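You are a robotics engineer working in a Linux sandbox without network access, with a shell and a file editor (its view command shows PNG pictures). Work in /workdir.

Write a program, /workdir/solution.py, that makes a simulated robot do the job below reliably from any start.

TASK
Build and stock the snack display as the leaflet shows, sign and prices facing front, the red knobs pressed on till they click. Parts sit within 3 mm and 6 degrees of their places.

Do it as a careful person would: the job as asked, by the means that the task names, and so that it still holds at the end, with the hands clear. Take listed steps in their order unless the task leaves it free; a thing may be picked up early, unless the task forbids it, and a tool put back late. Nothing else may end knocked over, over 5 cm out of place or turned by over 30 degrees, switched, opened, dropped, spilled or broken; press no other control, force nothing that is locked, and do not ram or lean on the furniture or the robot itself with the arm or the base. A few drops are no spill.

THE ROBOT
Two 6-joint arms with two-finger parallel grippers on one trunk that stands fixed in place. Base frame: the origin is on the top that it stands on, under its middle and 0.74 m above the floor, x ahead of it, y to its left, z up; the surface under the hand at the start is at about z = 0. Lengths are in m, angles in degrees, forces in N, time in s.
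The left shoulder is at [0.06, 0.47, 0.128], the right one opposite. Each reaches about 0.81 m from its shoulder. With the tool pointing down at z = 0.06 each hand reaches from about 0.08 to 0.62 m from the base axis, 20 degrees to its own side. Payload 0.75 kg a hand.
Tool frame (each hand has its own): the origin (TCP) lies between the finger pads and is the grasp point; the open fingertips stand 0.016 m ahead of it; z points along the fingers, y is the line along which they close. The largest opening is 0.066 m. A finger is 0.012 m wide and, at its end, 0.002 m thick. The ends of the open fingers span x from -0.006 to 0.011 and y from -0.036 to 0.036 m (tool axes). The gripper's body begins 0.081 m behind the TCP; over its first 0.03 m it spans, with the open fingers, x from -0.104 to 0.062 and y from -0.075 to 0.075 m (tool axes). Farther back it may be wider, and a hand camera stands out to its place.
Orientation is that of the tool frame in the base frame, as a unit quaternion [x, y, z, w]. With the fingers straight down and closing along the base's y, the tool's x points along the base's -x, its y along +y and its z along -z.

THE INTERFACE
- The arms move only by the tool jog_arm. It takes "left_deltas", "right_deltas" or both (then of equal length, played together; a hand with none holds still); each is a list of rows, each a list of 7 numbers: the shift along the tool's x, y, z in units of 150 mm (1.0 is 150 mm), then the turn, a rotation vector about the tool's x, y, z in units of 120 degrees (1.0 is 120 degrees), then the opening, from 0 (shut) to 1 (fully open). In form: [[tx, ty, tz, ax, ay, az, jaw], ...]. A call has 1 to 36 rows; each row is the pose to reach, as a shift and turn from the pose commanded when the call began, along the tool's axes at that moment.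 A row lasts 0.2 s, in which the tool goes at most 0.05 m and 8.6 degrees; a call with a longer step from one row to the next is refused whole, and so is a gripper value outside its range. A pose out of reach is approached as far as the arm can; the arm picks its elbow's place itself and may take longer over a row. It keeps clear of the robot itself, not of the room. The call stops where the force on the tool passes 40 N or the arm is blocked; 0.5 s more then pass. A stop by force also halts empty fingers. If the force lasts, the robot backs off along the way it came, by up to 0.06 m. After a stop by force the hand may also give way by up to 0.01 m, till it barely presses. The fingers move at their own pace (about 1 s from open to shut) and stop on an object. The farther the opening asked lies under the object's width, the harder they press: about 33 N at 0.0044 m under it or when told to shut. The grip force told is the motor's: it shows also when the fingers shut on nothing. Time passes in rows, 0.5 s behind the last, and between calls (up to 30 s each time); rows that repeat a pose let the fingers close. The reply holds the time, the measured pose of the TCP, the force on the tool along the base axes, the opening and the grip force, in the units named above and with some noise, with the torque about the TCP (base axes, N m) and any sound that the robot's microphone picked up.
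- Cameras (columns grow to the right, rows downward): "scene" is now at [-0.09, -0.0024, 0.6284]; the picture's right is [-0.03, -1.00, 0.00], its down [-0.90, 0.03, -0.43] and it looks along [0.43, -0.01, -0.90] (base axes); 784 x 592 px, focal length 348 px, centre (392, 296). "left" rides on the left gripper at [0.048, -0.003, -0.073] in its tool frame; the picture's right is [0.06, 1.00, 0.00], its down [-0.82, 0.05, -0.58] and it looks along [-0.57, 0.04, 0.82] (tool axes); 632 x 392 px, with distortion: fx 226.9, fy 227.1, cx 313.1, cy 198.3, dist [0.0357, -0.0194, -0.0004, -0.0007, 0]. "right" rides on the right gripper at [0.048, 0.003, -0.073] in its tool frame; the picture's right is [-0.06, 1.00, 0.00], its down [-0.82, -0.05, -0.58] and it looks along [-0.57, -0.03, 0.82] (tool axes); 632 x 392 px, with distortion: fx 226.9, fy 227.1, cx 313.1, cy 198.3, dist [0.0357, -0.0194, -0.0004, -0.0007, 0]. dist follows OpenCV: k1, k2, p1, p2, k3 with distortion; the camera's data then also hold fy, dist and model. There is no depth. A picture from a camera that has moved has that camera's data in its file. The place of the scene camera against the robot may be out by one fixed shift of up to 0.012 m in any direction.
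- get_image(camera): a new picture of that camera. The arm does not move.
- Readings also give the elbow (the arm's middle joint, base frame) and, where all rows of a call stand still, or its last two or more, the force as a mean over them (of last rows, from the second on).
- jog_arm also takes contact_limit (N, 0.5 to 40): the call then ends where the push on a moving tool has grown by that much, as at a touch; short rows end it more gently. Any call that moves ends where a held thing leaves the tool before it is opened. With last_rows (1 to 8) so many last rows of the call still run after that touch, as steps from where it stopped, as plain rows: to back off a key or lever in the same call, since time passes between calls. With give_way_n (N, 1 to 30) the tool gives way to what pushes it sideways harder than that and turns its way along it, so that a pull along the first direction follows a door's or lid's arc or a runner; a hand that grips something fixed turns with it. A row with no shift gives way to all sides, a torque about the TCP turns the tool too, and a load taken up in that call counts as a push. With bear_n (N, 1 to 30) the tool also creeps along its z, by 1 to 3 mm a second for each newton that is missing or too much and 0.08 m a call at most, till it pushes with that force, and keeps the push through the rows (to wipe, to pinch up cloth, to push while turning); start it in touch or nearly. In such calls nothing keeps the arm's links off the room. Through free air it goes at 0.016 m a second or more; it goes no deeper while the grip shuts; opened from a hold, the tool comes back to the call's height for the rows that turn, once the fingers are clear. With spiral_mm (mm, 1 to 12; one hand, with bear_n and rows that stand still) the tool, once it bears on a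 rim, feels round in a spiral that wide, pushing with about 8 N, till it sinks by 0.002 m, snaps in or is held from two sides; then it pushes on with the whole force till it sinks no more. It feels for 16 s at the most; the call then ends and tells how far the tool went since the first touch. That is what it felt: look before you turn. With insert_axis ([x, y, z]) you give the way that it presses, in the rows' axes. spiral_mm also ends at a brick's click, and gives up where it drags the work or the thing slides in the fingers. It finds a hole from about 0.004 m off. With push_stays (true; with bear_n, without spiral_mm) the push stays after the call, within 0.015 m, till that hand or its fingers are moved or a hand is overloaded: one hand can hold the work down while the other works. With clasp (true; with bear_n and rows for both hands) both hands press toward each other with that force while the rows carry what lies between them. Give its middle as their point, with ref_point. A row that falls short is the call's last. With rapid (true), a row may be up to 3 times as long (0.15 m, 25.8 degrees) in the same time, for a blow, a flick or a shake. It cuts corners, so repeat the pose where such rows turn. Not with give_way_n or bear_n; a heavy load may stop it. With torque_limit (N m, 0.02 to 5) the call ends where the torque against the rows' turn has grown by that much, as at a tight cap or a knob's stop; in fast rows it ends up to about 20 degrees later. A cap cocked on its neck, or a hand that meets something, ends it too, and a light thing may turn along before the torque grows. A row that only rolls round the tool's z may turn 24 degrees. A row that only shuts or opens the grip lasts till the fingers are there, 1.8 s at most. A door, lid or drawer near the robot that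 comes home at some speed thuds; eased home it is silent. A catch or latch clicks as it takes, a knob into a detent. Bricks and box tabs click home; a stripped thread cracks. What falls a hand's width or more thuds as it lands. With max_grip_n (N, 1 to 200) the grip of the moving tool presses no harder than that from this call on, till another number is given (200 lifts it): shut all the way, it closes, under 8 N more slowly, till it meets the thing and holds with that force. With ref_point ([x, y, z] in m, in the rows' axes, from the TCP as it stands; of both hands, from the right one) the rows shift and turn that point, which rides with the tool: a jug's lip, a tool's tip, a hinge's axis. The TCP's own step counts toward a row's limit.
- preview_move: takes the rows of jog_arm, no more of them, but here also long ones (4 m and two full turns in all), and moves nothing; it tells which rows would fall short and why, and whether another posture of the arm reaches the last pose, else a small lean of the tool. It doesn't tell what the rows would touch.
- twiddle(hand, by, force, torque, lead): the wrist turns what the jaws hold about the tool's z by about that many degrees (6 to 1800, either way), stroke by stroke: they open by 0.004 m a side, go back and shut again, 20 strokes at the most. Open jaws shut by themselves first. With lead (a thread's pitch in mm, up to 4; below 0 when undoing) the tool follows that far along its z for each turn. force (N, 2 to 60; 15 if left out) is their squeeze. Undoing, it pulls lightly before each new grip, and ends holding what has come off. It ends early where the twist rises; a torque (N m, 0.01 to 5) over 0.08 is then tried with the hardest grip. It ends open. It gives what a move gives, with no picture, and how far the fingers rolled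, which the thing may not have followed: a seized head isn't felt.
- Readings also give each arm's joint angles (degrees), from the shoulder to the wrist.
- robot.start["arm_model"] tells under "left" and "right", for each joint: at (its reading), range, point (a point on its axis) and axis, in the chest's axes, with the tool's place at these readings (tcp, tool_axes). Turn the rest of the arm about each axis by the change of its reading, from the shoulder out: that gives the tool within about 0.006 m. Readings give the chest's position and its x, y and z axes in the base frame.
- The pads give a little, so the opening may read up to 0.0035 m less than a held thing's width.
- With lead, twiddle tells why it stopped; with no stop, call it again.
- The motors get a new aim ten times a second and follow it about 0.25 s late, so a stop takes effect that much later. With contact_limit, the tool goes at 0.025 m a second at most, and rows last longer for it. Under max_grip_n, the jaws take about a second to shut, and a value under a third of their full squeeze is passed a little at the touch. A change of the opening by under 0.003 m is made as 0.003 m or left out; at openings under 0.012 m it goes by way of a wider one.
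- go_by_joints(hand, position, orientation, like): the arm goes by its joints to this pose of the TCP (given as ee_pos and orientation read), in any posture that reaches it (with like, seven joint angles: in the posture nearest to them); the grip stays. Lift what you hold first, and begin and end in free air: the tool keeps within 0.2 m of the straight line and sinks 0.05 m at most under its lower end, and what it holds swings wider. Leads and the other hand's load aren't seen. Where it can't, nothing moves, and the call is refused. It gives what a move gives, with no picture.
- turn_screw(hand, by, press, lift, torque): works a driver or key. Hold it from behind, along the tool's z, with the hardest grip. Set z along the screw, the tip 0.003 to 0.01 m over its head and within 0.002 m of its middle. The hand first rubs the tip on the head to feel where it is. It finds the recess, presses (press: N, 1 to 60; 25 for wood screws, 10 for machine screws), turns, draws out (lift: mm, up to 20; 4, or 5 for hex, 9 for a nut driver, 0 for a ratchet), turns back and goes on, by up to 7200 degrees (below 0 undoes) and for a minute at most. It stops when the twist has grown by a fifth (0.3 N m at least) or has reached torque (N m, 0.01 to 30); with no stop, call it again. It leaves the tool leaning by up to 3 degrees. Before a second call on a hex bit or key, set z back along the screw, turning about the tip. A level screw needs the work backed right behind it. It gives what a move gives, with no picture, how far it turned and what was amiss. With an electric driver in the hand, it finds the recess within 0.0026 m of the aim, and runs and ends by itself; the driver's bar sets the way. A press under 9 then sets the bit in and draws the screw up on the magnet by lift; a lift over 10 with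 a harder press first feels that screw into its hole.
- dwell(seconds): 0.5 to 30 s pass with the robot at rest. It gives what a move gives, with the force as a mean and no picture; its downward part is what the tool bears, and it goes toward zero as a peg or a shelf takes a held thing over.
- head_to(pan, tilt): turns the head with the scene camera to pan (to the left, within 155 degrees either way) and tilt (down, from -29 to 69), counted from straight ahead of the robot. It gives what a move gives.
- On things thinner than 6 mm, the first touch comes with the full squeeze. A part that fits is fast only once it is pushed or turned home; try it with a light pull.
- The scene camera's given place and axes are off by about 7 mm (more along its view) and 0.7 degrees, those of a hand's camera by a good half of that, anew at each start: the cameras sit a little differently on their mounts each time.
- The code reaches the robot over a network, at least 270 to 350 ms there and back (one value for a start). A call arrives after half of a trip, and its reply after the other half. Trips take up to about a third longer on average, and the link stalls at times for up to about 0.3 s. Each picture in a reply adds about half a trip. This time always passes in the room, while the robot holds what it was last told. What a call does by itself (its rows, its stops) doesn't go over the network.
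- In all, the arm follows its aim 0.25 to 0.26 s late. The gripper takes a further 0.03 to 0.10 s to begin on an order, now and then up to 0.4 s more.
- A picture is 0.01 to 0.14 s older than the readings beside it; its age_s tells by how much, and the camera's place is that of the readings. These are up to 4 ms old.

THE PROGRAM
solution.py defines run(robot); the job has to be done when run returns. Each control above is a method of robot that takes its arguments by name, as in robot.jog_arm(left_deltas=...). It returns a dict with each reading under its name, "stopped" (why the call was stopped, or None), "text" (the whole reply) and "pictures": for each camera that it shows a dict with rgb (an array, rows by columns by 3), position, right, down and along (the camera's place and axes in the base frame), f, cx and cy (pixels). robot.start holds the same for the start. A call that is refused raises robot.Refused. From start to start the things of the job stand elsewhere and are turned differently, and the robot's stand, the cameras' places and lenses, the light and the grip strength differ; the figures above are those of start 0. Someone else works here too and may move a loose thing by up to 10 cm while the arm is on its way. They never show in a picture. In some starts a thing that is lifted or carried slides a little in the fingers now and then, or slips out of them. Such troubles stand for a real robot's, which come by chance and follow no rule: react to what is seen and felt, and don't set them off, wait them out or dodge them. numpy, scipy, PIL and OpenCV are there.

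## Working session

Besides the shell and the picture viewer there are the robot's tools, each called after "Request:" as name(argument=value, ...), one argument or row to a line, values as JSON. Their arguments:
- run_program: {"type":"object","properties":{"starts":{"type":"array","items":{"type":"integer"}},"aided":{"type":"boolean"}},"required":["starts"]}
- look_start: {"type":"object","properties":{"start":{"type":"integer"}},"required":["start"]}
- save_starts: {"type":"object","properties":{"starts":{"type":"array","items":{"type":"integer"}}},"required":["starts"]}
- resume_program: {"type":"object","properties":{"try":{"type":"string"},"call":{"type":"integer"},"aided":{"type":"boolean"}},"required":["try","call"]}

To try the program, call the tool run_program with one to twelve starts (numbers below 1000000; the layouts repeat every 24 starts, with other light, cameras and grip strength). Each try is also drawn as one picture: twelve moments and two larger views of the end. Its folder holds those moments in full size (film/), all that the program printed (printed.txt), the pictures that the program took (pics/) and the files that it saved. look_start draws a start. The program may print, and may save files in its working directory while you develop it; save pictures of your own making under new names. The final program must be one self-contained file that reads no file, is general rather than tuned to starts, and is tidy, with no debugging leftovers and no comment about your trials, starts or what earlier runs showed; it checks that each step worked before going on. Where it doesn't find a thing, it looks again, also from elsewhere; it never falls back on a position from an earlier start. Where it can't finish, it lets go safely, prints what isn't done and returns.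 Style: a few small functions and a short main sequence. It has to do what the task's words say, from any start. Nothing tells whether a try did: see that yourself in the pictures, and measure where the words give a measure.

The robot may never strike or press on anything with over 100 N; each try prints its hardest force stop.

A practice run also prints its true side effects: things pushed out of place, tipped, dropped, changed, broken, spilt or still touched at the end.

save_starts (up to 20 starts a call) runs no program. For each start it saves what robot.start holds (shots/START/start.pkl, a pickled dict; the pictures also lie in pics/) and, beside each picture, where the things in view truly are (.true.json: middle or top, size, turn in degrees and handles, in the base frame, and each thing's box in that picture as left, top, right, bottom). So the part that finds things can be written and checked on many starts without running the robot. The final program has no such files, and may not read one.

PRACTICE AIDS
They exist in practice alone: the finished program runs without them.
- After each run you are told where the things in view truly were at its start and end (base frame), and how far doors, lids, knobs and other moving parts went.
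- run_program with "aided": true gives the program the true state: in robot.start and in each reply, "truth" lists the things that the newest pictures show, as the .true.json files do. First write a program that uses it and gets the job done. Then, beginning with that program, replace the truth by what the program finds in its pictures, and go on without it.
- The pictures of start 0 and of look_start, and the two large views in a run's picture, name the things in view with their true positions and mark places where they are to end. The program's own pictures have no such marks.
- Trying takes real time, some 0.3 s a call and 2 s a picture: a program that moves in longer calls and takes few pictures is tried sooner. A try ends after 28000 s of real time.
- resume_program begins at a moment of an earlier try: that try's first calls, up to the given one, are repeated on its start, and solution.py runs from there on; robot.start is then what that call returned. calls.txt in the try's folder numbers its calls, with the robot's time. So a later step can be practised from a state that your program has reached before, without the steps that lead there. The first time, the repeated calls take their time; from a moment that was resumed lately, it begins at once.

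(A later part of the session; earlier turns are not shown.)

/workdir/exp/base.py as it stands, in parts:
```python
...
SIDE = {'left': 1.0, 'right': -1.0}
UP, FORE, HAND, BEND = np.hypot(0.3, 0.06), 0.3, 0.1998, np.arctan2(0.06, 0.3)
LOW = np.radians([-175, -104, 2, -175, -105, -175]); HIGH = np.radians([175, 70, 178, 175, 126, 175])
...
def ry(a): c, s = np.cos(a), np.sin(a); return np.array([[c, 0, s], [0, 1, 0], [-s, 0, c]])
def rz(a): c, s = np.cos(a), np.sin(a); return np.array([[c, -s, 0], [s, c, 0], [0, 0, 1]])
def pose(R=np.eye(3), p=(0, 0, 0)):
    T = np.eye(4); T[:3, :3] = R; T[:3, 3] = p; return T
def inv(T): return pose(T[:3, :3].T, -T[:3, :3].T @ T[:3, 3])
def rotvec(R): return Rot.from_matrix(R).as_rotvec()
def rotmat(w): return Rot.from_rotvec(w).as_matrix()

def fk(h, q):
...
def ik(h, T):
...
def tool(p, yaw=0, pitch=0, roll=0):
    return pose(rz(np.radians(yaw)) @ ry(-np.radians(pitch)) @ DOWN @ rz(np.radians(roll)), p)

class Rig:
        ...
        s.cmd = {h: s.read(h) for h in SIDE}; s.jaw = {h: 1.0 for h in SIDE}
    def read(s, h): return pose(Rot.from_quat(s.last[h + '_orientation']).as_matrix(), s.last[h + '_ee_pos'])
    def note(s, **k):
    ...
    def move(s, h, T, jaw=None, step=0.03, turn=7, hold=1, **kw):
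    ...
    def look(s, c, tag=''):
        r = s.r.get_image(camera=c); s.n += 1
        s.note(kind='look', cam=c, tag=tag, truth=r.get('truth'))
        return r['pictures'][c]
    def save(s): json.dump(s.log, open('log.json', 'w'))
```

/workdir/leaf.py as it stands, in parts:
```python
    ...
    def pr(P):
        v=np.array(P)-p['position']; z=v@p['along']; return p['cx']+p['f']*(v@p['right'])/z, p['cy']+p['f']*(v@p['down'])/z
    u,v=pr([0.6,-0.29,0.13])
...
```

View /workdir/v/a.jpg

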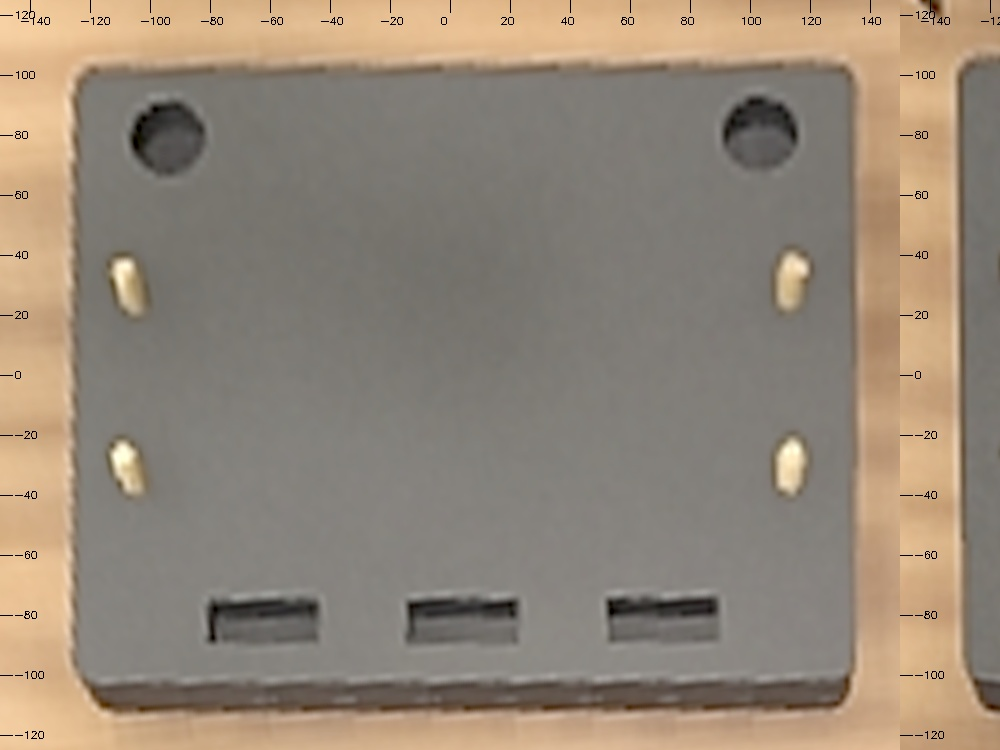

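```bash
cd /workdir; mkdir -p dev; cat > exp/vis0.py <<'EOF'
import sys; sys.path.insert(0,'/workdir/exp')
from base import *
import cv2, glob
np.set_printoptions(suppress=True, linewidth=200)

def disc(r, x=0, y=0, n=24):
    a = np.arange(n) * 2 * np.pi / n
    return np.c_[x + r * np.cos(a), y + r * np.sin(a)]
def rect(w, d, x=0, y=0, r=0):
    if not r: return np.array([[1, 1], [-1, 1], [-1, -1], [1, -1]]) * [w / 2, d / 2] + [x, y]
    return np.vstack([c + disc(r, n=16)[np.arange(4 * k, 4 * k + 5) % 16] for k, c in enumerate(rect(w - 2 * r, d - 2 * r, x, y))])
def unit(v): return v / (np.linalg.norm(v, axis=-1, keepdims=True) + 1e-12)

class Shape:
    def __init__(s, solids, rims=(), counts=None):
        s.solids, edges = [], []
        for i, rings in enumerate(solids):
            V = np.array([np.c_[p, np.full(len(p), z)] for p, z in rings]) / 1000
            W = np.roll(V, -1, 1)
            N = unit(np.cross(W[:-1] - V[:-1] + W[1:] - V[1:], V[1:] - V[:-1]))
            cap = np.tile([0, 0, 1.], (1, V.shape[1], 1))
            F = np.concatenate([-cap, N, cap])
            edges += [np.stack(e, -2).reshape(-1, 4, 3) for e in ((V, W, F[:-1], F[1:]), (V[:-1], V[1:], N, np.roll(N, 1, 1)))]
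            n = np.vstack([N.reshape(-1, 3), [0, 0, -1], [0, 0, 1]])
            s.solids.append(np.c_[n, (n * np.vstack([V[:-1].reshape(-1, 3), V[0, 0], V[-1, 0]])).sum(1)])
        k = sum(len(e) for e in edges)
        for p, z in rims:
            V = np.c_[p, np.full(len(p), z)] / 1000; W = np.roll(V, -1, 0); up = np.tile([0, 0, 1.], (len(V), 1))
            edges.append(np.stack([V, W, up, up], 1))
        E = np.vstack(edges); L = np.linalg.norm(E[:, 1] - E[:, 0], axis=1)
        s.counts = c = np.ceil(L / 0.002).astype(int) if counts is None else counts
        i = np.repeat(np.arange(len(E)), c); f = np.concatenate([(np.arange(m) + 0.5) / m for m in c])
        s.P = E[i, 0] + f[:, None] * (E[i, 1] - E[i, 0]); s.t = unit(E[i, 1] - E[i, 0]); s.n1, s.n2 = E[i, 2], E[i, 3]
        s.rim = i >= k; s.sharp = ((s.n1 * s.n2).sum(1) < 0.6) | s.rim; s.len = (L / c)[i]

def hidden(shape, eye, P):
    out = np.zeros(len(P), bool); D = P - eye; L = np.linalg.norm(D, axis=1)
    for S in shape.solids:
        num = S[:, 3] - 0.0002 - S[:, :3] @ eye; den = D @ S[:, :3].T + 1e-12; t = num / den
        lo = np.where(den < 0, t, 0).max(1); hi = np.where(den > 0, t, 1).min(1)
        out |= np.maximum(lo, 0) < np.minimum(hi, 1)
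    return out

class Pic:
    def __init__(s, rgb, m):
        s.f, s.c = m['f'], np.array([m['cx'], m['cy']])
        s.T = pose(Rot.from_matrix(np.array([m['right'], m['down'], m['along']]).T).as_matrix(), m['position'])
        if 'dist' in m:
            K = np.array([[m['f'], 0, m['cx']], [0, m['fy'], m['cy']], [0, 0, 1]]); K2 = K.copy(); K2[1, 1] = m['f']
            rgb = cv2.remap(rgb, *cv2.initUndistortRectifyMap(K, np.array(m['dist']), None, K2, rgb.shape[1::-1], cv2.CV_32FC1), cv2.INTER_CUBIC, borderMode=cv2.BORDER_REPLICATE)
        s.rgb = rgb; s.im = cv2.GaussianBlur(rgb.astype('f4'), (0, 0), 0.7); s.block = np.zeros(rgb.shape[:2], 'u1')
    def px(s, Q): return s.c + s.f * Q[..., :2] / Q[..., 2:]

def outline(pic, shape, M, gap=3.0):
    eye = inv(M)[:3, 3]; D = eye - shape.P
    a, b = (D * shape.n1).sum(1) > 0, (D * shape.n2).sum(1) > 0
    i = np.nonzero((a != b) | (a & b & shape.sharp))[0]
    Q = shape.P[i] @ M[:3, :3].T + M[:3, 3]; ok = Q[:, 2] > 0.02; i, Q = i[ok], Q[ok]
    u = pic.px(Q); t = pic.px(Q + shape.len[i, None] * shape.t[i] @ M[:3, :3].T) - u
    h, w = pic.block.shape
    ok = (u[:, 0] > 7) & (u[:, 0] < w - 8) & (u[:, 1] > 7) & (u[:, 1] < h - 8)
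    i, u, t = i[ok], u[ok], t[ok]
    ok = (pic.block[u[:, 1].astype(int), u[:, 0].astype(int)] == 0) & ~hidden(shape, eye, shape.P[i])
    i, u, t = i[ok], u[ok], t[ok]
    c = np.floor(np.cumsum(np.minimum(np.linalg.norm(t, axis=1) / gap, 1))); ok = np.diff(c, prepend=0) > 0
    i, u, t = i[ok], u[ok], unit(t[ok])
    return i, u, t[:, ::-1] * [1, -1]

def profile(pic, u, n, R):
    s = np.arange(-R - 1, R + 1.1, 0.5)
    G = 0
    for k in (-1, 0, 1):
        X = (u[:, None] + s[None, :, None] * n[:, None] + k * (n[:, ::-1] * [1, -1])[:, None]).astype('f4')
        G = G + cv2.remap(pic.im, X[..., 0], X[..., 1], cv2.INTER_LINEAR, borderMode=cv2.BORDER_REPLICATE) / 3
    return s[2:-2], np.linalg.norm(G[:, 4:] - G[:, :-4], axis=2)

def snap(pic, u, n, R):
    s, g = profile(pic, u, n, R)
    pk = (g[:, 1:-1] >= g[:, :-2]) & (g[:, 1:-1] > g[:, 2:])
    k = (pk * g[:, 1:-1] / (g[:, 1:-1] + 25) * np.exp(-0.5 * (s[1:-1] / (0.6 * R)) ** 2)).argmax(1) + 1; j = np.arange(len(u))
    a, b, c = g[j, k - 1], g[j, k], g[j, k + 1]
    d = s[k] + 0.25 * np.clip((a - c) / (a - 2 * b + c - 1e-6), -1, 1)
    return d, pk[j, k - 1] * np.clip((b - 5) / 15, 0, 1)

def jac(pic, Q, n):
    a = np.c_[n, -(n * Q[:, :2]).sum(1) / Q[:, 2]] * pic.f / Q[:, 2:]
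    return a

def fit(pic, shape, M, sched=(24, 16, 16, 10, 10, 6, 4, 3, 2, 2)):
    M = M.copy()
    for R in sched:
        i, u, n = outline(pic, shape, M)
        d, w = snap(pic, u, n, R)
        Q = shape.P[i] @ M[:3, :3].T + M[:3, 3]; a = jac(pic, Q, n); c = Q.mean(0)
        J = np.c_[a, np.cross(Q - c, a)]; x = np.zeros(6)
        for _ in range(6):
            W = w / (1 + ((d - J @ x) / (0.2 * R)) ** 2) ** 2
            x = np.linalg.solve(J.T @ (W[:, None] * J) + np.diag([1e4] * 3 + [1e2] * 3), J.T @ (W * d))
        Rm = rotmat(x[3:]); M = pose(Rm, c + x[:3] - Rm @ c) @ M
    return M, (i, u + d[:, None] * n, n, W, d - J @ x)

def draw(pic, items, k=1):
    im = cv2.resize(pic.rgb[:, :, ::-1], None, fx=k, fy=k, interpolation=cv2.INTER_CUBIC)
    for shape, M, col in items:
        for p in outline(pic, shape, M)[1]: cv2.circle(im, tuple(np.round((p + 0.5) * k - 0.5).astype(int)), 0 if k < 3 else 1, col, -1)
    return im

def load(run):
    L = json.load(open(f'/workdir/runs/{run}/log.json')); F = [f for f in sorted(glob.glob(f'/workdir/runs/{run}/pics/*.png')) if '/000_' not in f]
    out = []
    for e, f in zip([e for e in L if e['kind'] == 'look'], F):
        p = Pic(cv2.imread(f)[:, :, ::-1].copy(), json.load(open(f[:-4] + '.json'))); p.e = e; p.cam = e['cam']; p.tag = e['tag']
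        if p.cam != 'scene':
            r = e['read']; p.q = np.radians(np.delete(r[p.cam + '_joint angles'], 2)); p.tool = pose(Rot.from_quat(r[p.cam + '_orientation']).as_matrix(), r[p.cam + '_ee_pos'])
            m = np.zeros_like(p.block)
            for poly in ([[0,150],[120,150],[225,132],[240,170],[140,392],[0,392]], [[632,190],[520,172],[385,140],[362,170],[440,392],[632,392]]):
                poly = np.array(poly)
                if p.cam == 'right': poly = poly * [-1, 1] + [626, 0]
                cv2.fillPoly(m, [poly], 1)
            p.block = m
        out.append(p)
    return out

PL = dict(h=20, r=8, sx=98, sy=80, sr=12.5, px=109, py1=24, py2=-36, pr=4, pz=33, pt=2.5, tx=66, ty=-82, tw=37.5, td=15.5)
def plinth(g, counts=None):
    sol = [[(rect(260, 204, r=g['r']), 0), (rect(260, 204, r=g['r']), g['h'])]]
    for sx in (-1, 1):
        for y in (g['py1'], g['py2']):
            sol.append([(disc(g['pr'], sx * g['px'], y, 16), g['h']), (disc(g['pr'], sx * g['px'], y, 16), g['pz']), (disc(g['pt'], sx * g['px'], y, 16), 36)])
    return Shape(sol, [(disc(g['sr'], sx * g['sx'], g['sy']), g['h']) for sx in (-1, 1)] + [(rect(g['tw'], g['td'], k * g['tx'], g['ty']), g['h']) for k in (-1, 0, 1)], counts)

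def bundle(make, g, pics, Ms, keys, iters=6, R=(4, 3, 3, 2, 2, 2)):
    g = dict(g)
    for it in range(iters):
        S = make(g); dS = [(make(dict(g, **{k: g[k] + 0.01}), S.counts).P - S.P) / 0.01 for k in keys]
        H = np.eye(len(keys)) * 0.3; b = np.zeros(len(keys))
        for j, p in enumerate(pics):
            Ms[j], (i, m, n, W, r) = fit(p, S, Ms[j], (R[it], R[it])); M = Ms[j]
            Q = S.P[i] @ M[:3, :3].T + M[:3, 3]; a = jac(p, Q, n); r = ((m - p.px(Q)) * n).sum(1)
            A = np.c_[a, np.cross(Q, a)]; B = np.stack([((d[i] @ M[:3, :3].T) * a).sum(1) for d in dS], 1)
            K = np.linalg.solve(A.T @ (W[:, None] * A) + 1e-3 * np.eye(6), A.T @ (W[:, None] * B)); B = B - A @ K
            H += B.T @ (W[:, None] * B); b += B.T @ (W * r)
        for k, x in zip(keys, np.linalg.solve(H, b)): g[k] += x
    print({k: (round(float(g[k]), 2), round(float(s), 2)) for k, s in zip(keys, np.sqrt(np.diag(np.linalg.inv(H))) * 0.5)})
    return g
EOF
cat > exp/t1.py <<'EOF'
from vis0 import *
import pickle
S=plinth(PL); allp=[]; Ms=[]
for run in ('005_start9','006_start5','006_start2'):
    ims=[]
    for p in load(run):
        if p.cam=='scene' or p.tag not in ('','plinth'): continue
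        t=[t for t in p.e['truth'] if 'plinth' in t['name']][0] if p.e['truth'] else dict(centre=[0.359,0.072],yaw=-91)
        p.O=pose(rz(np.radians(t['yaw'])),t['centre'][:2]+[0]); M0=inv(p.T)@p.O; p.run=run
        M,(i,m,n,W,r)=fit(p,S,M0,(32,32,24,24,16,16,10,10,6,4,3,2,2))
        C=p.O@inv(M); Tt=C@inv(p.T)@p.tool
        print(run,np.degrees(p.q).round(0),len(i),round(W.mean(),2),'dTCP',((Tt[:3,3]-p.tool[:3,3])*1000).round(1),'rot w',np.degrees(rotvec(Tt[:3,:3]@p.tool[:3,:3].T)).round(1),'rot t',np.degrees(rotvec(p.tool[:3,:3].T@Tt[:3,:3])).round(1))
        ims.append(draw(p,[(S,M0,(255,0,0)),(S,M,(0,255,0))]))
        if W.mean()>0.45: allp.append(p); Ms.append(M)
    if run=='006_start2': cv2.imwrite('/workdir/v/a.jpg',np.vstack([np.hstack(ims[i:i+2]) for i in (0,4)]))
g=bundle(plinth,PL,allp,Ms,list(PL))
pickle.dump((g,[(p.run,p.cam,p.q,p.tool,p.T,p.O,M) for p,M in zip(allp,Ms)]),open('/workdir/exp/pl.pkl','wb'))
EOF
cd exp; time python3 t1.py
```

```text
005_start9 [53. 29. 53.  0. 98. 53.] 230 0.66 dTCP [ 3.   8.3 -4.9] rot w [0.9 1.8 1.3] rot t [-0.9  1.8 -1.3]
005_start9 [53. 29. 62.  0. 89. 53.] 225 0.66 dTCP [ 3.6  8.8 -5. ] rot w [0.9 1.9 1.5] rot t [-0.9  1.9 -1.5]
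005_start9 [50. 34. 62.  0. 82. 50.] 228 0.61 dTCP [ 3.5 10.  -5.3] rot w [0.5 1.9 1.5] rot t [-0.5  1.9 -1.5]
005_start9 [47. 20. 89.  0. 72. 47.] 192 0.58 dTCP [ 2.3 11.1 -9.4] rot w [0.1 0.3 1.4] rot t [-0.1  0.3 -1.4]
005_start9 [42. 25. 84.  0. 70. 41.] 166 0.59 dTCP [ 3.4  8.7 -5.4] rot w [0.8 2.2 2.1] rot t [-0.8  2.2 -2.1]
005_start9 [54. 20. 98.  0. 64. 53.] 330 0.63 dTCP [ 3.4  9.4 -4.9] rot w [1.  1.9 2.1] rot t [-0.9  2.  -2.1]
005_start9 [59. 25. 87.  0. 68. 59.] 554 0.64 dTCP [ 4.3  9.7 -5.5] rot w [1.  1.9 1.9] rot t [-1.   1.9 -2. ]
005_start9 [ 47.  41.  43.  15. 109.  51.] 407 0.64 dTCP [ 2.9  9.  -3.8] rot w [0.8 1.9 0.9] rot t [-0.4  1.9 -1.1]
005_start9 [ 72.  16.  93. -21.  67.  79.] 564 0.56 dTCP [ 5.8 10.8 -5.7] rot w [1.3 1.4 2.4] rot t [-2.   1.4 -1.7]
005_start9 [ 76.  13. 103. -31.  62.  91.] 547 0.44 dTCP [  5.7 -16.   -2.6] rot w [1.3 1.6 2.6] rot t [-2.3  1.7 -1.7]
005_start9 [ 49.  54.  17.   9. 115.  10.] 323 0.63 dTCP [ 5.3  7.7 -5.8] rot w [1.  1.8 0.7] rot t [ 0.6  2.  -0.9]
005_start9 [ 49.  54.  22.   9. 112. -36.] 250 0.68 dTCP [ 4.5  3.3 -5.3] rot w [0.9 1.5 0.8] rot t [ 1.5  0.7 -1. ]
005_start9 [ 41.  27.  80.  24.  70. -53.] 234 0.66 dTCP [ 4.6  0.8 -3.5] rot w [0.3 2.  1.4] rot t [ 1.4  0.1 -2. ]
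005_start9 [ 26.  18. 113.  60.  53. -97.] 382 0.43 dTCP [ 6.3 -2.   1.8] rot w [-0.4  1.5  1.4] rot t [ 0.2 -0.7 -1.9]
005_start9 [ 49.  52.  22.   9. 112. -36.] 245 0.7 dTCP [ 4.6  2.8 -5.4] rot w [0.9 1.5 0.8] rot t [ 1.5  0.8 -0.9]
005_start9 [ 49.  53.  23.   9. 112. -81.] 312 0.65 dTCP [ 2.6 -1.1 -5.1] rot w [1.1 1.8 0.6] rot t [ 2.  -0.5 -0.8]
005_start9 [  49.   53.   20.    9.  113. -126.] 287 0.59 dTCP [-1.2  2.5 -3.5] rot w [0.4 1.6 1. ] rot t [ 0.2 -1.6 -1. ]
005_start9 [ 49.  53.  22.   9. 112. -36.] 248 0.67 dTCP [ 4.5  3.  -5.1] rot w [0.9 1.5 0.8] rot t [ 1.5  0.8 -1. ]
005_start9 [ 49.  53.  20.   9. 113.  54.] 241 0.61 dTCP [ 3.8  9.2 -5.2] rot w [1.1 2.  0.9] rot t [-1.   2.  -1.1]
005_start9 [ 49.  53.  24.   9. 111.  99.] 351 0.65 dTCP [-0.2 10.6 -3.6] rot w [0.7 1.9 0.9] rot t [-1.7  1.  -1. ]
005_start9 [ 49.  53.  22.   9. 112. 144.] 271 0.7 dTCP [-3.4  8.3 -3. ] rot w [0.6 1.9 0.9] rot t [-1.9 -0.4 -1. ]
005_start9 [ 49.  53.  23.   9. 112.  54.] 250 0.61 dTCP [ 3.8  8.5 -5.1] rot w [1.2 2.  0.9] rot t [-1.1  1.9 -1.1]
006_start5 [62. 24. 64. -0. 93. 62.] 230 0.63 dTCP [-2.4  5.8 -3.9] rot w [-0.1  0.9  2.4] rot t [ 0.1  0.9 -2.4]
006_start5 [66. 22. 79. -0. 81. 66.] 385 0.61 dTCP [-2.   5.8 -4. ] rot w [0.  0.8 2.7] rot t [ 0.   0.9 -2.6]
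006_start5 [63. 22. 66. -0. 92. 18.] 325 0.61 dTCP [ 2.   3.8 -4. ] rot w [-0.1  0.7  2.4] rot t [ 0.6  0.4 -2.4]
006_start5 [ 62.  22.  65.  -0.  93. -27.] 262 0.66 dTCP [ 3.6  0.3 -3.8] rot w [-0.3  0.6  2.6] rot t [ 0.6 -0.3 -2.6]
006_start5 [ 59.  17.  90.  -0.  75. -31.] 363 0.48 dTCP [ 4.1  1.3 -3.8] rot w [-0.4  0.5  3. ] rot t [ 0.6 -0.5 -3. ]
006_start5 [ 46.  -2. 118.  23.  49. -57.] 353 0.48 dTCP [ 6.2 -0.8 -2. ] rot w [-0.6  1.4  2.9] rot t [ 0.1 -0.6 -3.2]
006_start5 [ 54. -14. 141.  37.  18. -49.] 283 0.59 dTCP [ 9.1  1.7 -2.4] rot w [-0.8  2.   2.3] rot t [ 0.2 -0.1 -3.2]
006_start5 [ 66.  24.  63. -10.  97. -69.] 327 0.5 dTCP [ 2.7 -4.3 -4.7] rot w [-0.4  0.6  1.8] rot t [ 0.4 -0.7 -1.8]
006_start5 [  66.   20.   71.  -10.   87. -114.] 373 0.5 dTCP [-2.5 -6.4 -5.1] rot w [-0.6  0.6  2. ] rot t [-0.3 -0.7 -2.1]
006_start5 [ 66.  39.  38. -10. 121. -28.] 294 0.61 dTCP [ 4.2  0.8 -4.9] rot w [-0.  -0.   1.6] rot t [ 0.5 -0.  -1.5]
006_start5 [ 56.  32.  53.  17. 107.  59.] 383 0.54 dTCP [-1.8  7.1 -2.7] rot w [0.2 1.  1.7] rot t [ 0.4  1.1 -1.7]
006_start5 [ 62.  23.  65.   0.  93. 107.] 317 0.32 dTCP [ 15.6  20.  -18.2] rot w [-6.   6.4  0.1] rot t [-0.3  8.7  0.1]
006_start2 [63. 22. 68. -0. 92. 63.] 255 0.6 dTCP [ 5.1 -0.7 -5.7] rot w [ 0.7 -0.2  1.1] rot t [-0.7 -0.2 -1.1]
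006_start2 [66. 20. 82. -0. 80. 66.] 291 0.54 dTCP [ 5.5 -0.4 -6. ] rot w [0.6 0.1 0.9] rot t [-0.6  0.1 -0.9]
006_start2 [63. 20. 68. -1. 92. 18.] 329 0.58 dTCP [ 3.7  2.7 -5.7] rot w [0.8 0.1 0.9] rot t [-0.6 -0.4 -0.9]
006_start2 [ 63.  20.  68.  -1.  92. -27.] 222 0.59 dTCP [ 0.  3. -6.] rot w [0.9 0.4 1. ] rot t [-0.4 -0.9 -1. ]
006_start2 [ 60.  16.  93.  -1.  74. -30.] 490 0.47 dTCP [-0.9  3.1 -6.4] rot w [0.7 0.4 0.7] rot t [-0.4 -0.7 -0.7]
006_start2 [ 47.  -4. 117.  21.  52. -54.] 609 0.5 dTCP [-0.8  3.4 -4.3] rot w [ 0.8 -0.3  0.4] rot t [ 0.1 -0.8 -0.6]
006_start2 [ 67.  23.  64. -10.  97. -68.] 343 0.55 dTCP [-2.4 -0.8 -7. ] rot w [0.7 0.7 1. ] rot t [ 0.2 -1.  -1. ]
006_start2 [  67.   19.   73.  -10.   86. -112.] 294 0.59 dTCP [-2.8 -2.4 -7.1] rot w [-0.1  0.7  1.1] rot t [ 0.1 -0.6 -1.2]
006_start2 [ 67.  37.  43. -10. 119. -27.] 369 0.55 dTCP [-0.2  1.6 -7.1] rot w [0.7 0.7 1. ] rot t [-0.3 -0.7 -1.2]
006_start2 [ 56.  31.  56.  17. 106.  59.] 406 0.55 dTCP [ 3.8  0.5 -6.7] rot w [ 1.  -0.   0.7] rot t [-0.7 -0.1 -1. ]
006_start2 [ 63.  23.  67.  -0.  93. 108.] 332 0.57 dTCP [ 5.6 -3.4 -5.6] rot w [0.2 0.1 0.9] rot t [-0.1  0.2 -0.9]
{'h': (19.52, 0.08), 'r': (8.15, 0.08), 'sx': (97.93, 0.03), 'sy': (78.0, 0.03), 'sr': (12.57, 0.02), 'px': (108.08, 0.03), 'py1': (23.9, 0.04), 'py2': (-36.14, 0.04), 'pr': (3.94, 0.02), 'pz': (31.25, 0.2), 'pt': (2.34, 0.05), 'tx': (65.94, 0.02), 'ty': (-81.97, 0.01), 'tw': (37.16, 0.03), 'td': (15.08, 0.02)}
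real	0m6.394s
user	0m6.215s
sys	0m0.451s
```

View /workdir/v/a.jpg

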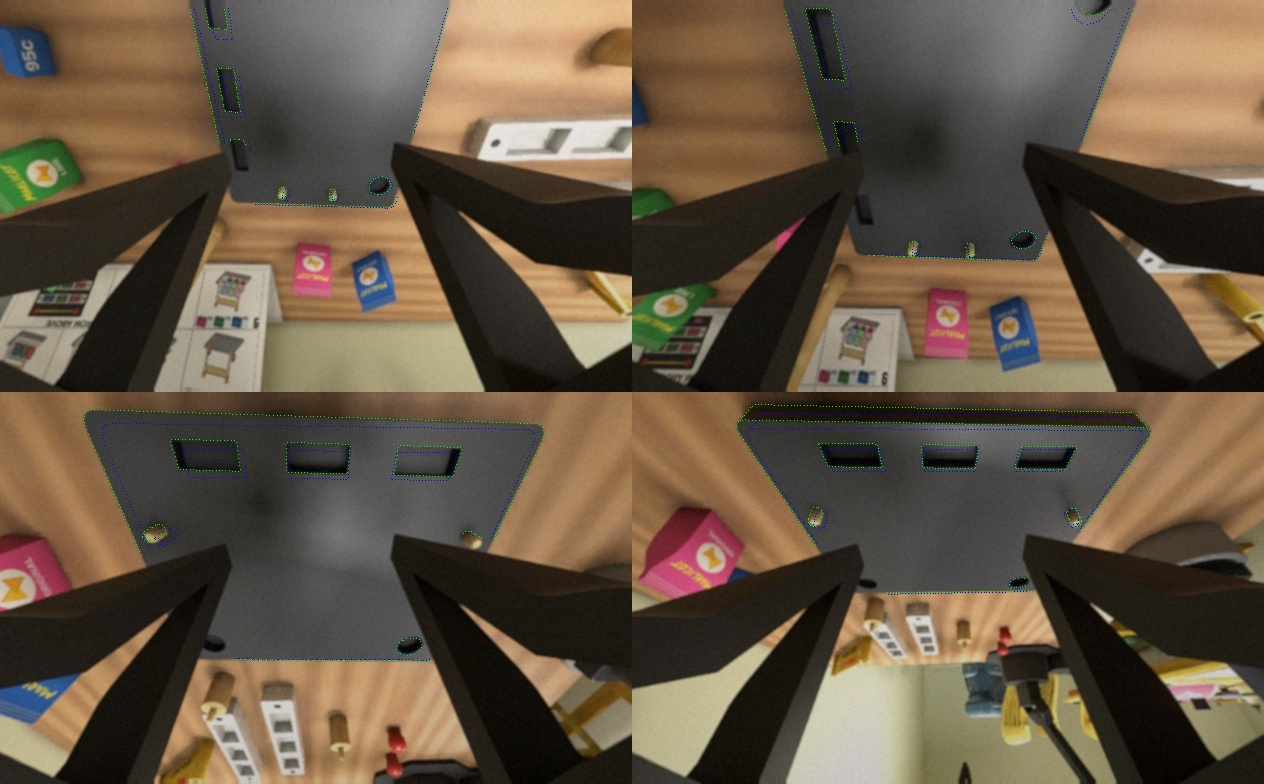

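```bash
cd /workdir
cd exp; cat > t2.py <<'EOF'
from vis0 import *
from scipy.optimize import least_squares
PL.update(sy=78,px=108,pz=31.5,pt=2.4,tw=37,td=15)
S=plinth(PL)
def grav(h,q):
    a=q[1]+BEND; b=q[1]+q[2]; T=fk(h,q); r=np.array([np.cos(-SIDE[h]*q[0]),np.sin(-SIDE[h]*q[0]),0])
    w=T[:3,2]@r
    return np.array([np.sin(a)*1.0+0.65*np.sin(b)+0.15*w, np.sin(b)+0.2*w, np.sin(q[4])*0+ (T[:3,2]@np.cross((rz(-SIDE[h]*q[0])@ry(b)@rz(-SIDE[h]*q[3]))[:,1],[0,0,-1]))*-1])
for run in ('005_start9','006_start5','006_start2'):
    D=[]
    for p in load(run):
        if p.cam=='scene' or p.tag not in ('','plinth'): continue
        t=[t for t in p.e['truth'] if 'plinth' in t['name']][0] if p.e['truth'] else dict(centre=[0.359,0.072],yaw=-91)
        if run=='006_start5' and t['yaw']!=-80: 
            p.g=1
        else: p.g=0
        p.O=pose(rz(np.radians(t['yaw'])),t['centre'][:2]+[0]); M0=inv(p.T)@p.O
        if D: M0=inv(p.T@inv(D[-1].T)@D[-1].O@inv(D[-1].M))@p.O if False else inv(p.T@(inv(D[-1].T)@D[-1].O@inv(D[-1].M)))@p.O
        best=max([fit(p,S,m,(32,32,24,24,16,16,10,10,6,4,3,2,2)) for m in (M0,inv(p.T)@p.O)],key=lambda b:b[1][3].mean())
        p.M=best[0]; p.W=best[1][3].mean()
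        if p.W>0.55: D.append(p)
    h=D[0].cam; X=inv(D[0].tool)@D[0].T
    def res(x,mode):
        out=[]
        for p in D:
            Tq=p.T@inv(X); q=ik(h,Tq); dq=x[12:18].copy()
            if mode>=2: dq[[1,2,4]]+=x[18:21]*grav(h,q)
            T=fk(h,q+dq) if mode else Tq
            if mode in (0,3): T=pose(rotmat(x[24:27])@T[:3,:3],T[:3,3]+x[21:24])
            C=T@X@pose(rotmat(x[3:6]),x[0:3]); o=x[6+3*p.g:9+3*p.g]
            O=pose(rz(o[2])@p.O[:3,:3],p.O[:3,3]+[o[0],o[1],0]); Ct=O@inv(p.M)
            A=C@inv(X); B=Ct@inv(X)
            out.append(np.r_[(B[:3,3]-A[:3,3])*1000,np.degrees(rotvec(B[:3,:3]@A[:3,:3].T))*3])
        sig=np.r_[[.004]*3,[.006]*3,[.0003,.0003,.005]*2,[.03]*6,[.03]*3,[.005]*3,[.04]*3]
        return np.r_[np.ravel(out),x/sig*0.4]
    for mode in (0,1,2,3):
        r=least_squares(res,np.zeros(27),args=(mode,)); x=r.x; R=r.fun[:-27].reshape(-1,6)
        print(run,len(D),mode,'rms',np.sqrt((R**2).mean(0)).round(2)/[1,1,1,3,3,3],'\n   cam',(x[:3]*1000).round(1),np.degrees(x[3:6]).round(1),'dq',np.degrees(x[12:21]).round(1),'w',(x[21:24]*1000).round(1),np.degrees(x[24:]).round(1))
    if run=='005_start9': print((R/[1,1,1,3,3,3]).round(1))
EOF
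python3 t2.py
```

```text
005_start9 22 0 rms [0.77       0.88       1.04       0.35333333 0.24666667 0.57      ] 
   cam [ 3.6 -1.8  7.6] [0.1 0.2 0.2] dq [ 0. -0.  0. -0.  0. -0. -0.  0. -0.] w [2.  5.3 2.6] [0.6 1.8 1.4]
005_start9 22 1 rms [0.26       0.49       0.36       0.13333333 0.10666667 0.13333333] 
   cam [3.4 1.2 4.3] [0.2 0.3 0.1] dq [-0.9  0.4 -0.1  1.1  1.3  0.8  0.   0.   0. ] w [0. 0. 0.] [0. 0. 0.]
005_start9 22 2 rms [0.25       0.49       0.36       0.12       0.10333333 0.13666667] 
   cam [3.4 1.3 4.3] [0.2 0.2 0.1] dq [-0.9  0.6  0.1  1.1  1.4  0.8 -0.1 -0.3  0.5] w [0. 0. 0.] [0. 0. 0.]
005_start9 22 3 rms [0.28       0.46       0.26       0.09       0.08       0.08666667] 
   cam [3.5 1.  4.6] [0.2 0.2 0.1] dq [-0.7  0.6  0.4  1.4  1.3  0.6 -0.1 -0.6 -0. ] w [2.4 1.3 1.1] [ 0.2 -0.3  0.2]
[[-0.6 -1.   0.3  0.1 -0.1  0. ]
 [ 0.1  0.5  0.1 -0.1  0.  -0. ]
 [ 0.2  0.   0.1 -0.   0.  -0. ]
 [ 0.2 -0.2  0.4  0.1  0.2  0.2]
 [-0.1 -0.1  0.5  0.2  0.   0.2]
 [ 0.4  0.2 -0.2 -0.1 -0.   0. ]
 [ 0.5  0.2 -0.4 -0.1 -0.  -0. ]
 [-0.   0.1  0.1 -0.1 -0.   0. ]
 [-0.   0.1 -0.4 -0.  -0.  -0.1]
 [ 0.2 -0.2 -0.3 -0.1 -0.  -0.1]
 [-0.3  0.9 -0.4  0.   0.1 -0.1]
 [-0.1  0.2 -0.1 -0.1 -0.1  0. ]
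 [-0.1  0.6 -0.2 -0.1  0.1  0.1]
 [-0.3 -0.1  0.3  0.  -0.   0.1]
 [-0.4 -0.1 -0.1 -0.  -0.1  0.1]
 [ 0.5 -1.3 -0.3  0.2  0.1 -0.2]
 [-0.1  0.3  0.1 -0.1 -0.   0.1]
 [-0.2  0.   0.1 -0.  -0.1  0. ]
 [ 0.1  0.4  0.  -0.1  0.  -0. ]
 [-0.  -0.   0.2 -0.  -0.1 -0.1]
 [-0.2 -0.1  0.2 -0.  -0.  -0. ]
 [ 0.4 -0.5 -0.2  0.1  0.  -0.1]]
006_start5 12 0 rms [0.73       0.42       0.76       0.17666667 0.19       0.24333333] 
   cam [ 4.9 -1.1  2.9] [ 0.   1.  -1.1] dq [-0. -0. -0. -0. -0. -0.  0. -0. -0.] w [-1.4  0.4 -0.9] [-0.3  0.9  1.8]
006_start5 12 1 rms [0.67       0.38       0.34       0.15       0.13       0.08666667] 
   cam [ 6.1 -1.1  2.8] [ 0.   0.2 -0. ] dq [-0.2  0.1  0.1  1.  -0.   2.2  0.   0.   0. ] w [0. 0. 0.] [0. 0. 0.]
006_start5 12 2 rms [0.51 0.36 0.32 0.13 0.14 0.07] 
   cam [ 6.  -0.8  2.5] [ 0.   0.1 -0.1] dq [-0.2 -0.  -0.4  0.9 -0.1  2.2  0.1  0.6 -0.7] w [0. 0. 0.] [0. 0. 0.]
006_start5 12 3 rms [0.41       0.3        0.15       0.09666667 0.12333333 0.06333333] 
   cam [ 6.  -0.1  1.3] [ 0.1  0.1 -0.1] dq [-0.1  0.8 -0.7  1.4  0.3  2.1 -0.2  0.2 -0.4] w [ 1.3  2.9 -0.9] [ 0.  -0.5 -0. ]
006_start2 10 0 rms [0.15 0.49 0.33 0.13 0.08 0.15] 
   cam [1.1 1.  5. ] [-0.3  0.6 -0.8] dq [ 0. -0.  0. -0. -0. -0.  0. -0. -0.] w [ 1.5 -2.  -2.7] [ 0.6  0.4 -0.1]
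006_start2 10 1 rms [0.22       0.41       0.2        0.12       0.06333333 0.07      ] 
   cam [1.8 0.1 6.7] [-0.3  0.1  0. ] dq [-0.5 -0.5  1.   0.6 -0.8 -1.   0.   0.   0. ] w [0. 0. 0.] [0. 0. 0.]
006_start2 10 2 rms [0.21       0.41       0.16       0.12333333 0.06       0.07      ] 
   cam [1.8 0.1 6.7] [-0.3  0.1 -0. ] dq [-0.5 -0.4  1.1  0.6 -0.8 -1.  -0.1 -0.2  0. ] w [0. 0. 0.] [0. 0. 0.]
006_start2 10 3 rms [0.19       0.39       0.15       0.11666667 0.05666667 0.05      ] 
   cam [1.8 0.7 5.8] [-0.3  0.1 -0. ] dq [-0.1 -0.7  0.8  0.4 -0.6 -0.9  0.   0.  -0.1] w [ 2.8 -1.  -2.7] [0.1 0.2 0. ]
```

```bash
cd /workdir
cat > exp/e3.py <<'EOF'
def run(robot):
    g = Rig(robot)
    truth = {}
    for t in robot.start['truth']: truth.setdefault(t['name'], []).append(t)
    def reach(h, T):
        q = ik(h, T)
        return q is not None and q[2] > np.radians(35) and np.all(q > LOW + 0.08) and np.all(q < HIGH - 0.08)
    def up(h):
        T = g.cmd[h].copy(); T[2, 3] = 0.27
        while not reach(h, T): T[:2, 3] += 0.02 * (np.array([0.06, 0.47 * SIDE[h]]) - T[:2, 3])
        g.move(h, T, step=0.045)
    def views(h, c, L, tag):
        first = True
        for (d, z, yaw, pitch) in L:
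            T = tool([c[0] - d * np.cos(np.radians(yaw)), c[1] - d * np.sin(np.radians(yaw)), z], yaw, pitch)
            if not reach(h, T): print('skip', h, tag, d, z, yaw, pitch); continue
            if first:
                U = T.copy(); U[2, 3] = 0.27
                while not reach(h, U): U[:2, 3] += 0.02 * (np.array([0.06, 0.47 * SIDE[h]]) - U[:2, 3])
                g.move(h, U, step=0.045, turn=8); first = False
            g.move(h, T, hold=2, step=0.04, turn=8); g.look(h, tag)
        up(h)
    P = truth['display plinth'][0]['centre']
    if abs(P[0] - 0.359) < 0.003:
        h = 'left'; up(h)
        views(h, [0.237, 0.378], [(0.0,0.12,-20,0),(0.0,0.07,-20,0),(0.03,0.06,-20,25),(0.05,0.06,-20,40)], 'knob')
        views(h, [0.169, 0.224], [(0.0,0.12,-17,0),(0.0,0.07,-17,0),(0.0,0.07,-60,0),(0.0,0.07,-107,0),(0.0,0.07,-150,0),(0.0,0.07,-197,0)], 'tag')
        views(h, [0.464, 0.318], [(0.0,0.1,-40,0),(0.03,0.09,-40,25),(0.06,0.085,-40,40)], 'riser')
        g.move(h, tool([0.35, 0.45, 0.3]))
        g.move(h, tool([0.5, 0.45, 0.3], 0, 70))
        for j in (1.0, 0.75, 0.5, 0.25, 0.0):
            g.move(h, g.cmd[h], jaw=j, hold=2); g.look(h, 'finger')
    elif abs(P[0] - 0.292) < 0.003:
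        h = 'right'; up(h)
        m = truth['sign mast'][1]['centre']
        views(h, m, [(0.08,0.26,60,0),(0.11,0.2,60,0),(0.10,0.2,60,25),(0.07,0.22,60,40),(0.11,0.15,60,10)], 'mast')
        g.move(h, tool([0.3, -0.45, 0.35]))
        g.move(h, tool([0.4, -0.65, 0.35], -30, 70))
        for j in (1.0, 0.75, 0.5, 0.25, 0.0):
            g.move(h, g.cmd[h], jaw=j, hold=2); g.look(h, 'finger')
    else:
        h = 'right'; up(h)
        b = min(truth['green mini bag'], key=lambda t: t['centre'][0]); y = (b['yaw'] + 90 + 90) % 180 - 90
        print(b, y)
        views(h, b['centre'], [(0.0,0.17,y,0),(0.02,0.125,y,0),(0.06,0.115,y,15),(0.03,0.12,y+45,0),(0.0,0.13,y+90,0),(0.05,0.12,y+90,0),(0.08,0.11,y+90,20),(0.03,0.12,y+135,0),(0.03,0.12,y+180,0)], 'bag')
    g.save()
EOF
cat exp/base.py exp/e3.py > solution.py
```

```text
(no output)
```

Request:
run_program(
  starts=[9,8,10],
  aided=true,
)

```text
start 9: the program ran to its end; ended at 66 s after 43 calls; force stops 0; side effects: none; picture: runs/007_start9/film.png
truly, at the start (base frame, m): display plinth middle [0.359, 0.072, 0.018], turned -91.0 degrees; riser middle [0.164, 0.288, 0.027], turned -64.0 degrees; bag shelf middle [0.318, 0.401, 0.012], turned -86.0 degrees; pink mini bag middle [0.322, -0.352, 0.04], turned -80.0 degrees; green mini bag middle [0.096, 0.022, 0.04], turned -82.0 degrees; blue mini bag middle [0.238, -0.257, 0.04], turned -76.0 degrees; sign mast middle [0.43, -0.103, 0.104], turned -95.0 degrees; riser middle [0.464, 0.318, 0.027], turned 145.0 degrees; bag shelf middle [0.402, 0.378, 0.012], turned -90.0 degrees; pink mini bag middle [0.355, -0.442, 0.04], turned -10.0 degrees; green mini bag middle [0.126, -0.105, 0.04], turned -55.0 degrees; blue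 mini bag middle [0.44, -0.394, 0.04], turned 117.0 degrees; sign mast middle [0.415, -0.216, 0.104], turned -66.0 degrees; header sign middle [0.612, 0.399, 0.028], turned 91.0 degrees; pink price tag middle [0.269, -0.115, 0.016], turned -48.0 degrees; green price tag middle [0.169, 0.224, 0.016], turned 73.0 degrees
truly, at the end (base frame, m): display plinth middle [0.359, 0.072, 0.018], turned -91.0 degrees; riser middle [0.164, 0.288, 0.027], turned -64.0 degrees; bag shelf middle [0.318, 0.401, 0.012], turned -86.0 degrees; pink mini bag middle [0.322, -0.352, 0.04], turned -80.0 degrees; green mini bag middle [0.096, 0.022, 0.04], turned -82.0 degrees; blue mini bag middle [0.238, -0.257, 0.04], turned -76.0 degrees; sign mast middle [0.43, -0.103, 0.104], turned -95.0 degrees; riser middle [0.464, 0.318, 0.027], turned 145.0 degrees; bag shelf middle [0.402, 0.378, 0.012], turned -90.0 degrees; pink mini bag middle [0.355, -0.442, 0.04], turned -10.0 degrees; green mini bag middle [0.126, -0.105, 0.04], turned -55.0 degrees; blue mini bag middle [0.44, -0.394, 0.04], turned 117.0 degrees; sign mast middle [0.415, -0.216, 0.104], turned -66.0 degrees; header sign middle [0.612, 0.399, 0.028], turned 91.0 degrees; pink price tag middle [0.269, -0.115, 0.016], turned -48.0 degrees; green price tag middle [0.169, 0.224, 0.016], turned 73.0 degrees
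skip left knob 0.05 0.06 -20 40

start 8: the program ran to its end; ended at 34 s after 25 calls; force stops 0; side effects: none; picture: runs/007_start8/film.png
truly, at the start (base frame, m): display plinth middle [0.292, 0.036, 0.018], turned 13.0 degrees; riser middle [0.157, 0.23, 0.027], turned -1.0 degrees; bag shelf middle [0.265, 0.308, 0.012], turned -91.0 degrees; pink mini bag middle [0.346, -0.332, 0.04], turned -15.0 degrees; green mini bag middle [0.341, -0.458, 0.04], turned -42.0 degrees; blue mini bag middle [0.51, 0.0, 0.04], turned -60.0 degrees; sign mast middle [0.373, -0.136, 0.104], turned -106.0 degrees; riser middle [0.514, 0.294, 0.027], turned 172.0 degrees; bag shelf middle [0.342, 0.308, 0.012], turned -90.0 degrees; pink mini bag middle [0.241, -0.352, 0.04], turned -68.0 degrees; green mini bag middle [0.2, -0.211, 0.04], turned 52.0 degrees; blue mini bag middle [0.042, -0.203, 0.04], turned 180.0 degrees; sign mast middle [0.35, -0.276, 0.104], turned -71.0 degrees; header sign middle [0.48, 0.387, 0.028], turned -20.0 degrees; pink price tag middle [0.418, -0.308, 0.016], turned -58.0 degrees; green price tag middle [0.14, -0.162, 0.016], turned -135.0 degrees
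truly, at the end (base frame, m): display plinth middle [0.292, 0.036, 0.018], turned 13.0 degrees; riser middle [0.157, 0.23, 0.027], turned -1.0 degrees; bag shelf middle [0.265, 0.308, 0.012], turned -91.0 degrees; pink mini bag middle [0.346, -0.332, 0.04], turned -15.0 degrees; green mini bag middle [0.341, -0.458, 0.04], turned -42.0 degrees; blue mini bag middle [0.51, 0.0, 0.04], turned -60.0 degrees; sign mast middle [0.373, -0.136, 0.104], turned -106.0 degrees; riser middle [0.514, 0.294, 0.027], turned 172.0 degrees; bag shelf middle [0.342, 0.308, 0.012], turned -90.0 degrees; pink mini bag middle [0.241, -0.352, 0.04], turned -68.0 degrees; green mini bag middle [0.2, -0.211, 0.04], turned 52.0 degrees; blue mini bag middle [0.042, -0.203, 0.04], turned 180.0 degrees; sign mast middle [0.35, -0.276, 0.104], turned -71.0 degrees; header sign middle [0.48, 0.387, 0.028], turned -20.0 degrees; pink price tag middle [0.418, -0.308, 0.016], turned -58.0 degrees; green price tag middle [0.14, -0.162, 0.016], turned -135.0 degrees

start 10: the program ran to its end; ended at 27 s after 19 calls; force stops 0; side effects: none; picture: runs/007_start10/film.png
truly, at the start (base frame, m): display plinth middle [0.362, -0.012, 0.018], turned -93.0 degrees; riser middle [0.189, 0.213, 0.027], turned -75.0 degrees; bag shelf middle [0.312, 0.319, 0.012], turned 88.0 degrees; pink mini bag middle [0.241, -0.446, 0.04], turned -59.0 degrees; green mini bag middle [0.437, -0.34, 0.04], turned -69.0 degrees; blue mini bag middle [0.07, -0.19, 0.04], turned 119.0 degrees; sign mast middle [0.426, -0.219, 0.104], turned -122.0 degrees; riser middle [0.217, 0.068, 0.027], turned -122.0 degrees; bag shelf middle [0.414, 0.355, 0.012], turned -90.0 degrees; pink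 mini bag middle [0.268, -0.269, 0.04], turned -107.0 degrees; green mini bag middle [0.512, 0.14, 0.04], turned 53.0 degrees; blue mini bag middle [0.358, -0.258, 0.04], turned 13.0 degrees; sign mast middle [0.456, -0.273, 0.104], turned -74.0 degrees; header sign middle [0.555, 0.352, 0.028], turned 148.0 degrees; pink price tag middle [0.405, -0.465, 0.016], turned -168.0 degrees; green price tag middle [0.371, -0.311, 0.016], turned 131.0 degrees
truly, at the end (base frame, m): display plinth middle [0.362, -0.012, 0.018], turned -93.0 degrees; riser middle [0.189, 0.213, 0.027], turned -75.0 degrees; bag shelf middle [0.312, 0.319, 0.012], turned 88.0 degrees; pink mini bag middle [0.241, -0.446, 0.04], turned -59.0 degrees; green mini bag middle [0.437, -0.34, 0.04], turned -69.0 degrees; blue mini bag middle [0.07, -0.19, 0.04], turned 119.0 degrees; sign mast middle [0.426, -0.219, 0.104], turned -122.0 degrees; riser middle [0.217, 0.068, 0.027], turned -122.0 degrees; bag shelf middle [0.414, 0.355, 0.012], turned -90.0 degrees; pink mini bag middle [0.268, -0.269, 0.04], turned -107.0 degrees; green mini bag middle [0.512, 0.14, 0.04], turned 53.0 degrees; blue mini bag middle [0.358, -0.258, 0.04], turned 13.0 degrees; sign mast middle [0.456, -0.273, 0.104], turned -74.0 degrees; header sign middle [0.555, 0.352, 0.028], turned 148.0 degrees; pink price tag middle [0.405, -0.465, 0.016], turned -168.0 degrees; green price tag middle [0.371, -0.311, 0.016], turned 131.0 degrees
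{'name': 'green mini bag', 'centre': [0.437, -0.34, 0.04], 'size': [0.052, 0.026, 0.08], 'yaw': -69.0, 'tilt': 0, 'foot_top_z': [0.0, 0.08]} 21.0
skip right bag 0.03 0.12 201.0 0
```

```bash
cd /workdir/runs; ls -l --time-style=full-iso 007*/log.json 007*/solution.py | cut -c25-; cd ../exp; python3 - <<'EOF'
from vis0 import *
def crop(p,w=316,h=200,x=None,y=0,k=2):
    x=313-w//2 if x is None else x
    return cv2.resize(p.rgb[y:y+h,x:x+w,::-1],None,fx=k,fy=k,interpolation=cv2.INTER_CUBIC)
A=load('007_start9'); B=load('007_start8'); C=load('007_start10')
print([p.tag for p in A+B+C])
g=lambda L,t:[p for p in L if p.tag==t]
ims=[crop(p,200,230,k=1.5) for p in g(A,'knob')[2:]+g(A,'riser')[-1:]+[g(A,'tag')[i] for i in (1,2,5)]+[g(C,'bag')[i] for i in (1,2,3,5,6,8) if i<len(g(C,'bag'))]]
while len(ims)<12: ims.append(ims[0]*0)
r3=np.hstack([cv2.resize(p.rgb[:,113:513,::-1],(450,441)) for p in g(B,'mast')[-4:]])
cv2.imwrite('/workdir/v/a.jpg',np.vstack([np.hstack(ims[:6]),np.hstack(ims[6:]),r3]),[1,93])
EOF
```

```text
 107336 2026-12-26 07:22:48.614533146 +0000 007_start10/log.json
   5708 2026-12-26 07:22:11.727193387 +0000 007_start10/solution.py
 139526 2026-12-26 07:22:54.642532875 +0000 007_start8/log.json
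   5708 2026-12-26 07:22:10.072710013 +0000 007_start8/solution.py
 238650 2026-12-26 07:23:31.038531240 +0000 007_start9/log.json
   5708 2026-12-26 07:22:05.059647059 +0000 007_start9/solution.py
['knob', 'knob', 'knob', 'tag', 'tag', 'tag', 'tag', 'tag', 'tag', 'riser', 'riser', 'riser', 'finger', 'finger', 'finger', 'finger', 'finger', 'mast', 'mast', 'mast', 'mast', 'mast', 'finger', 'finger', 'finger', 'finger', 'finger', 'bag', 'bag', 'bag', 'bag', 'bag', 'bag', 'bag', 'bag']
```

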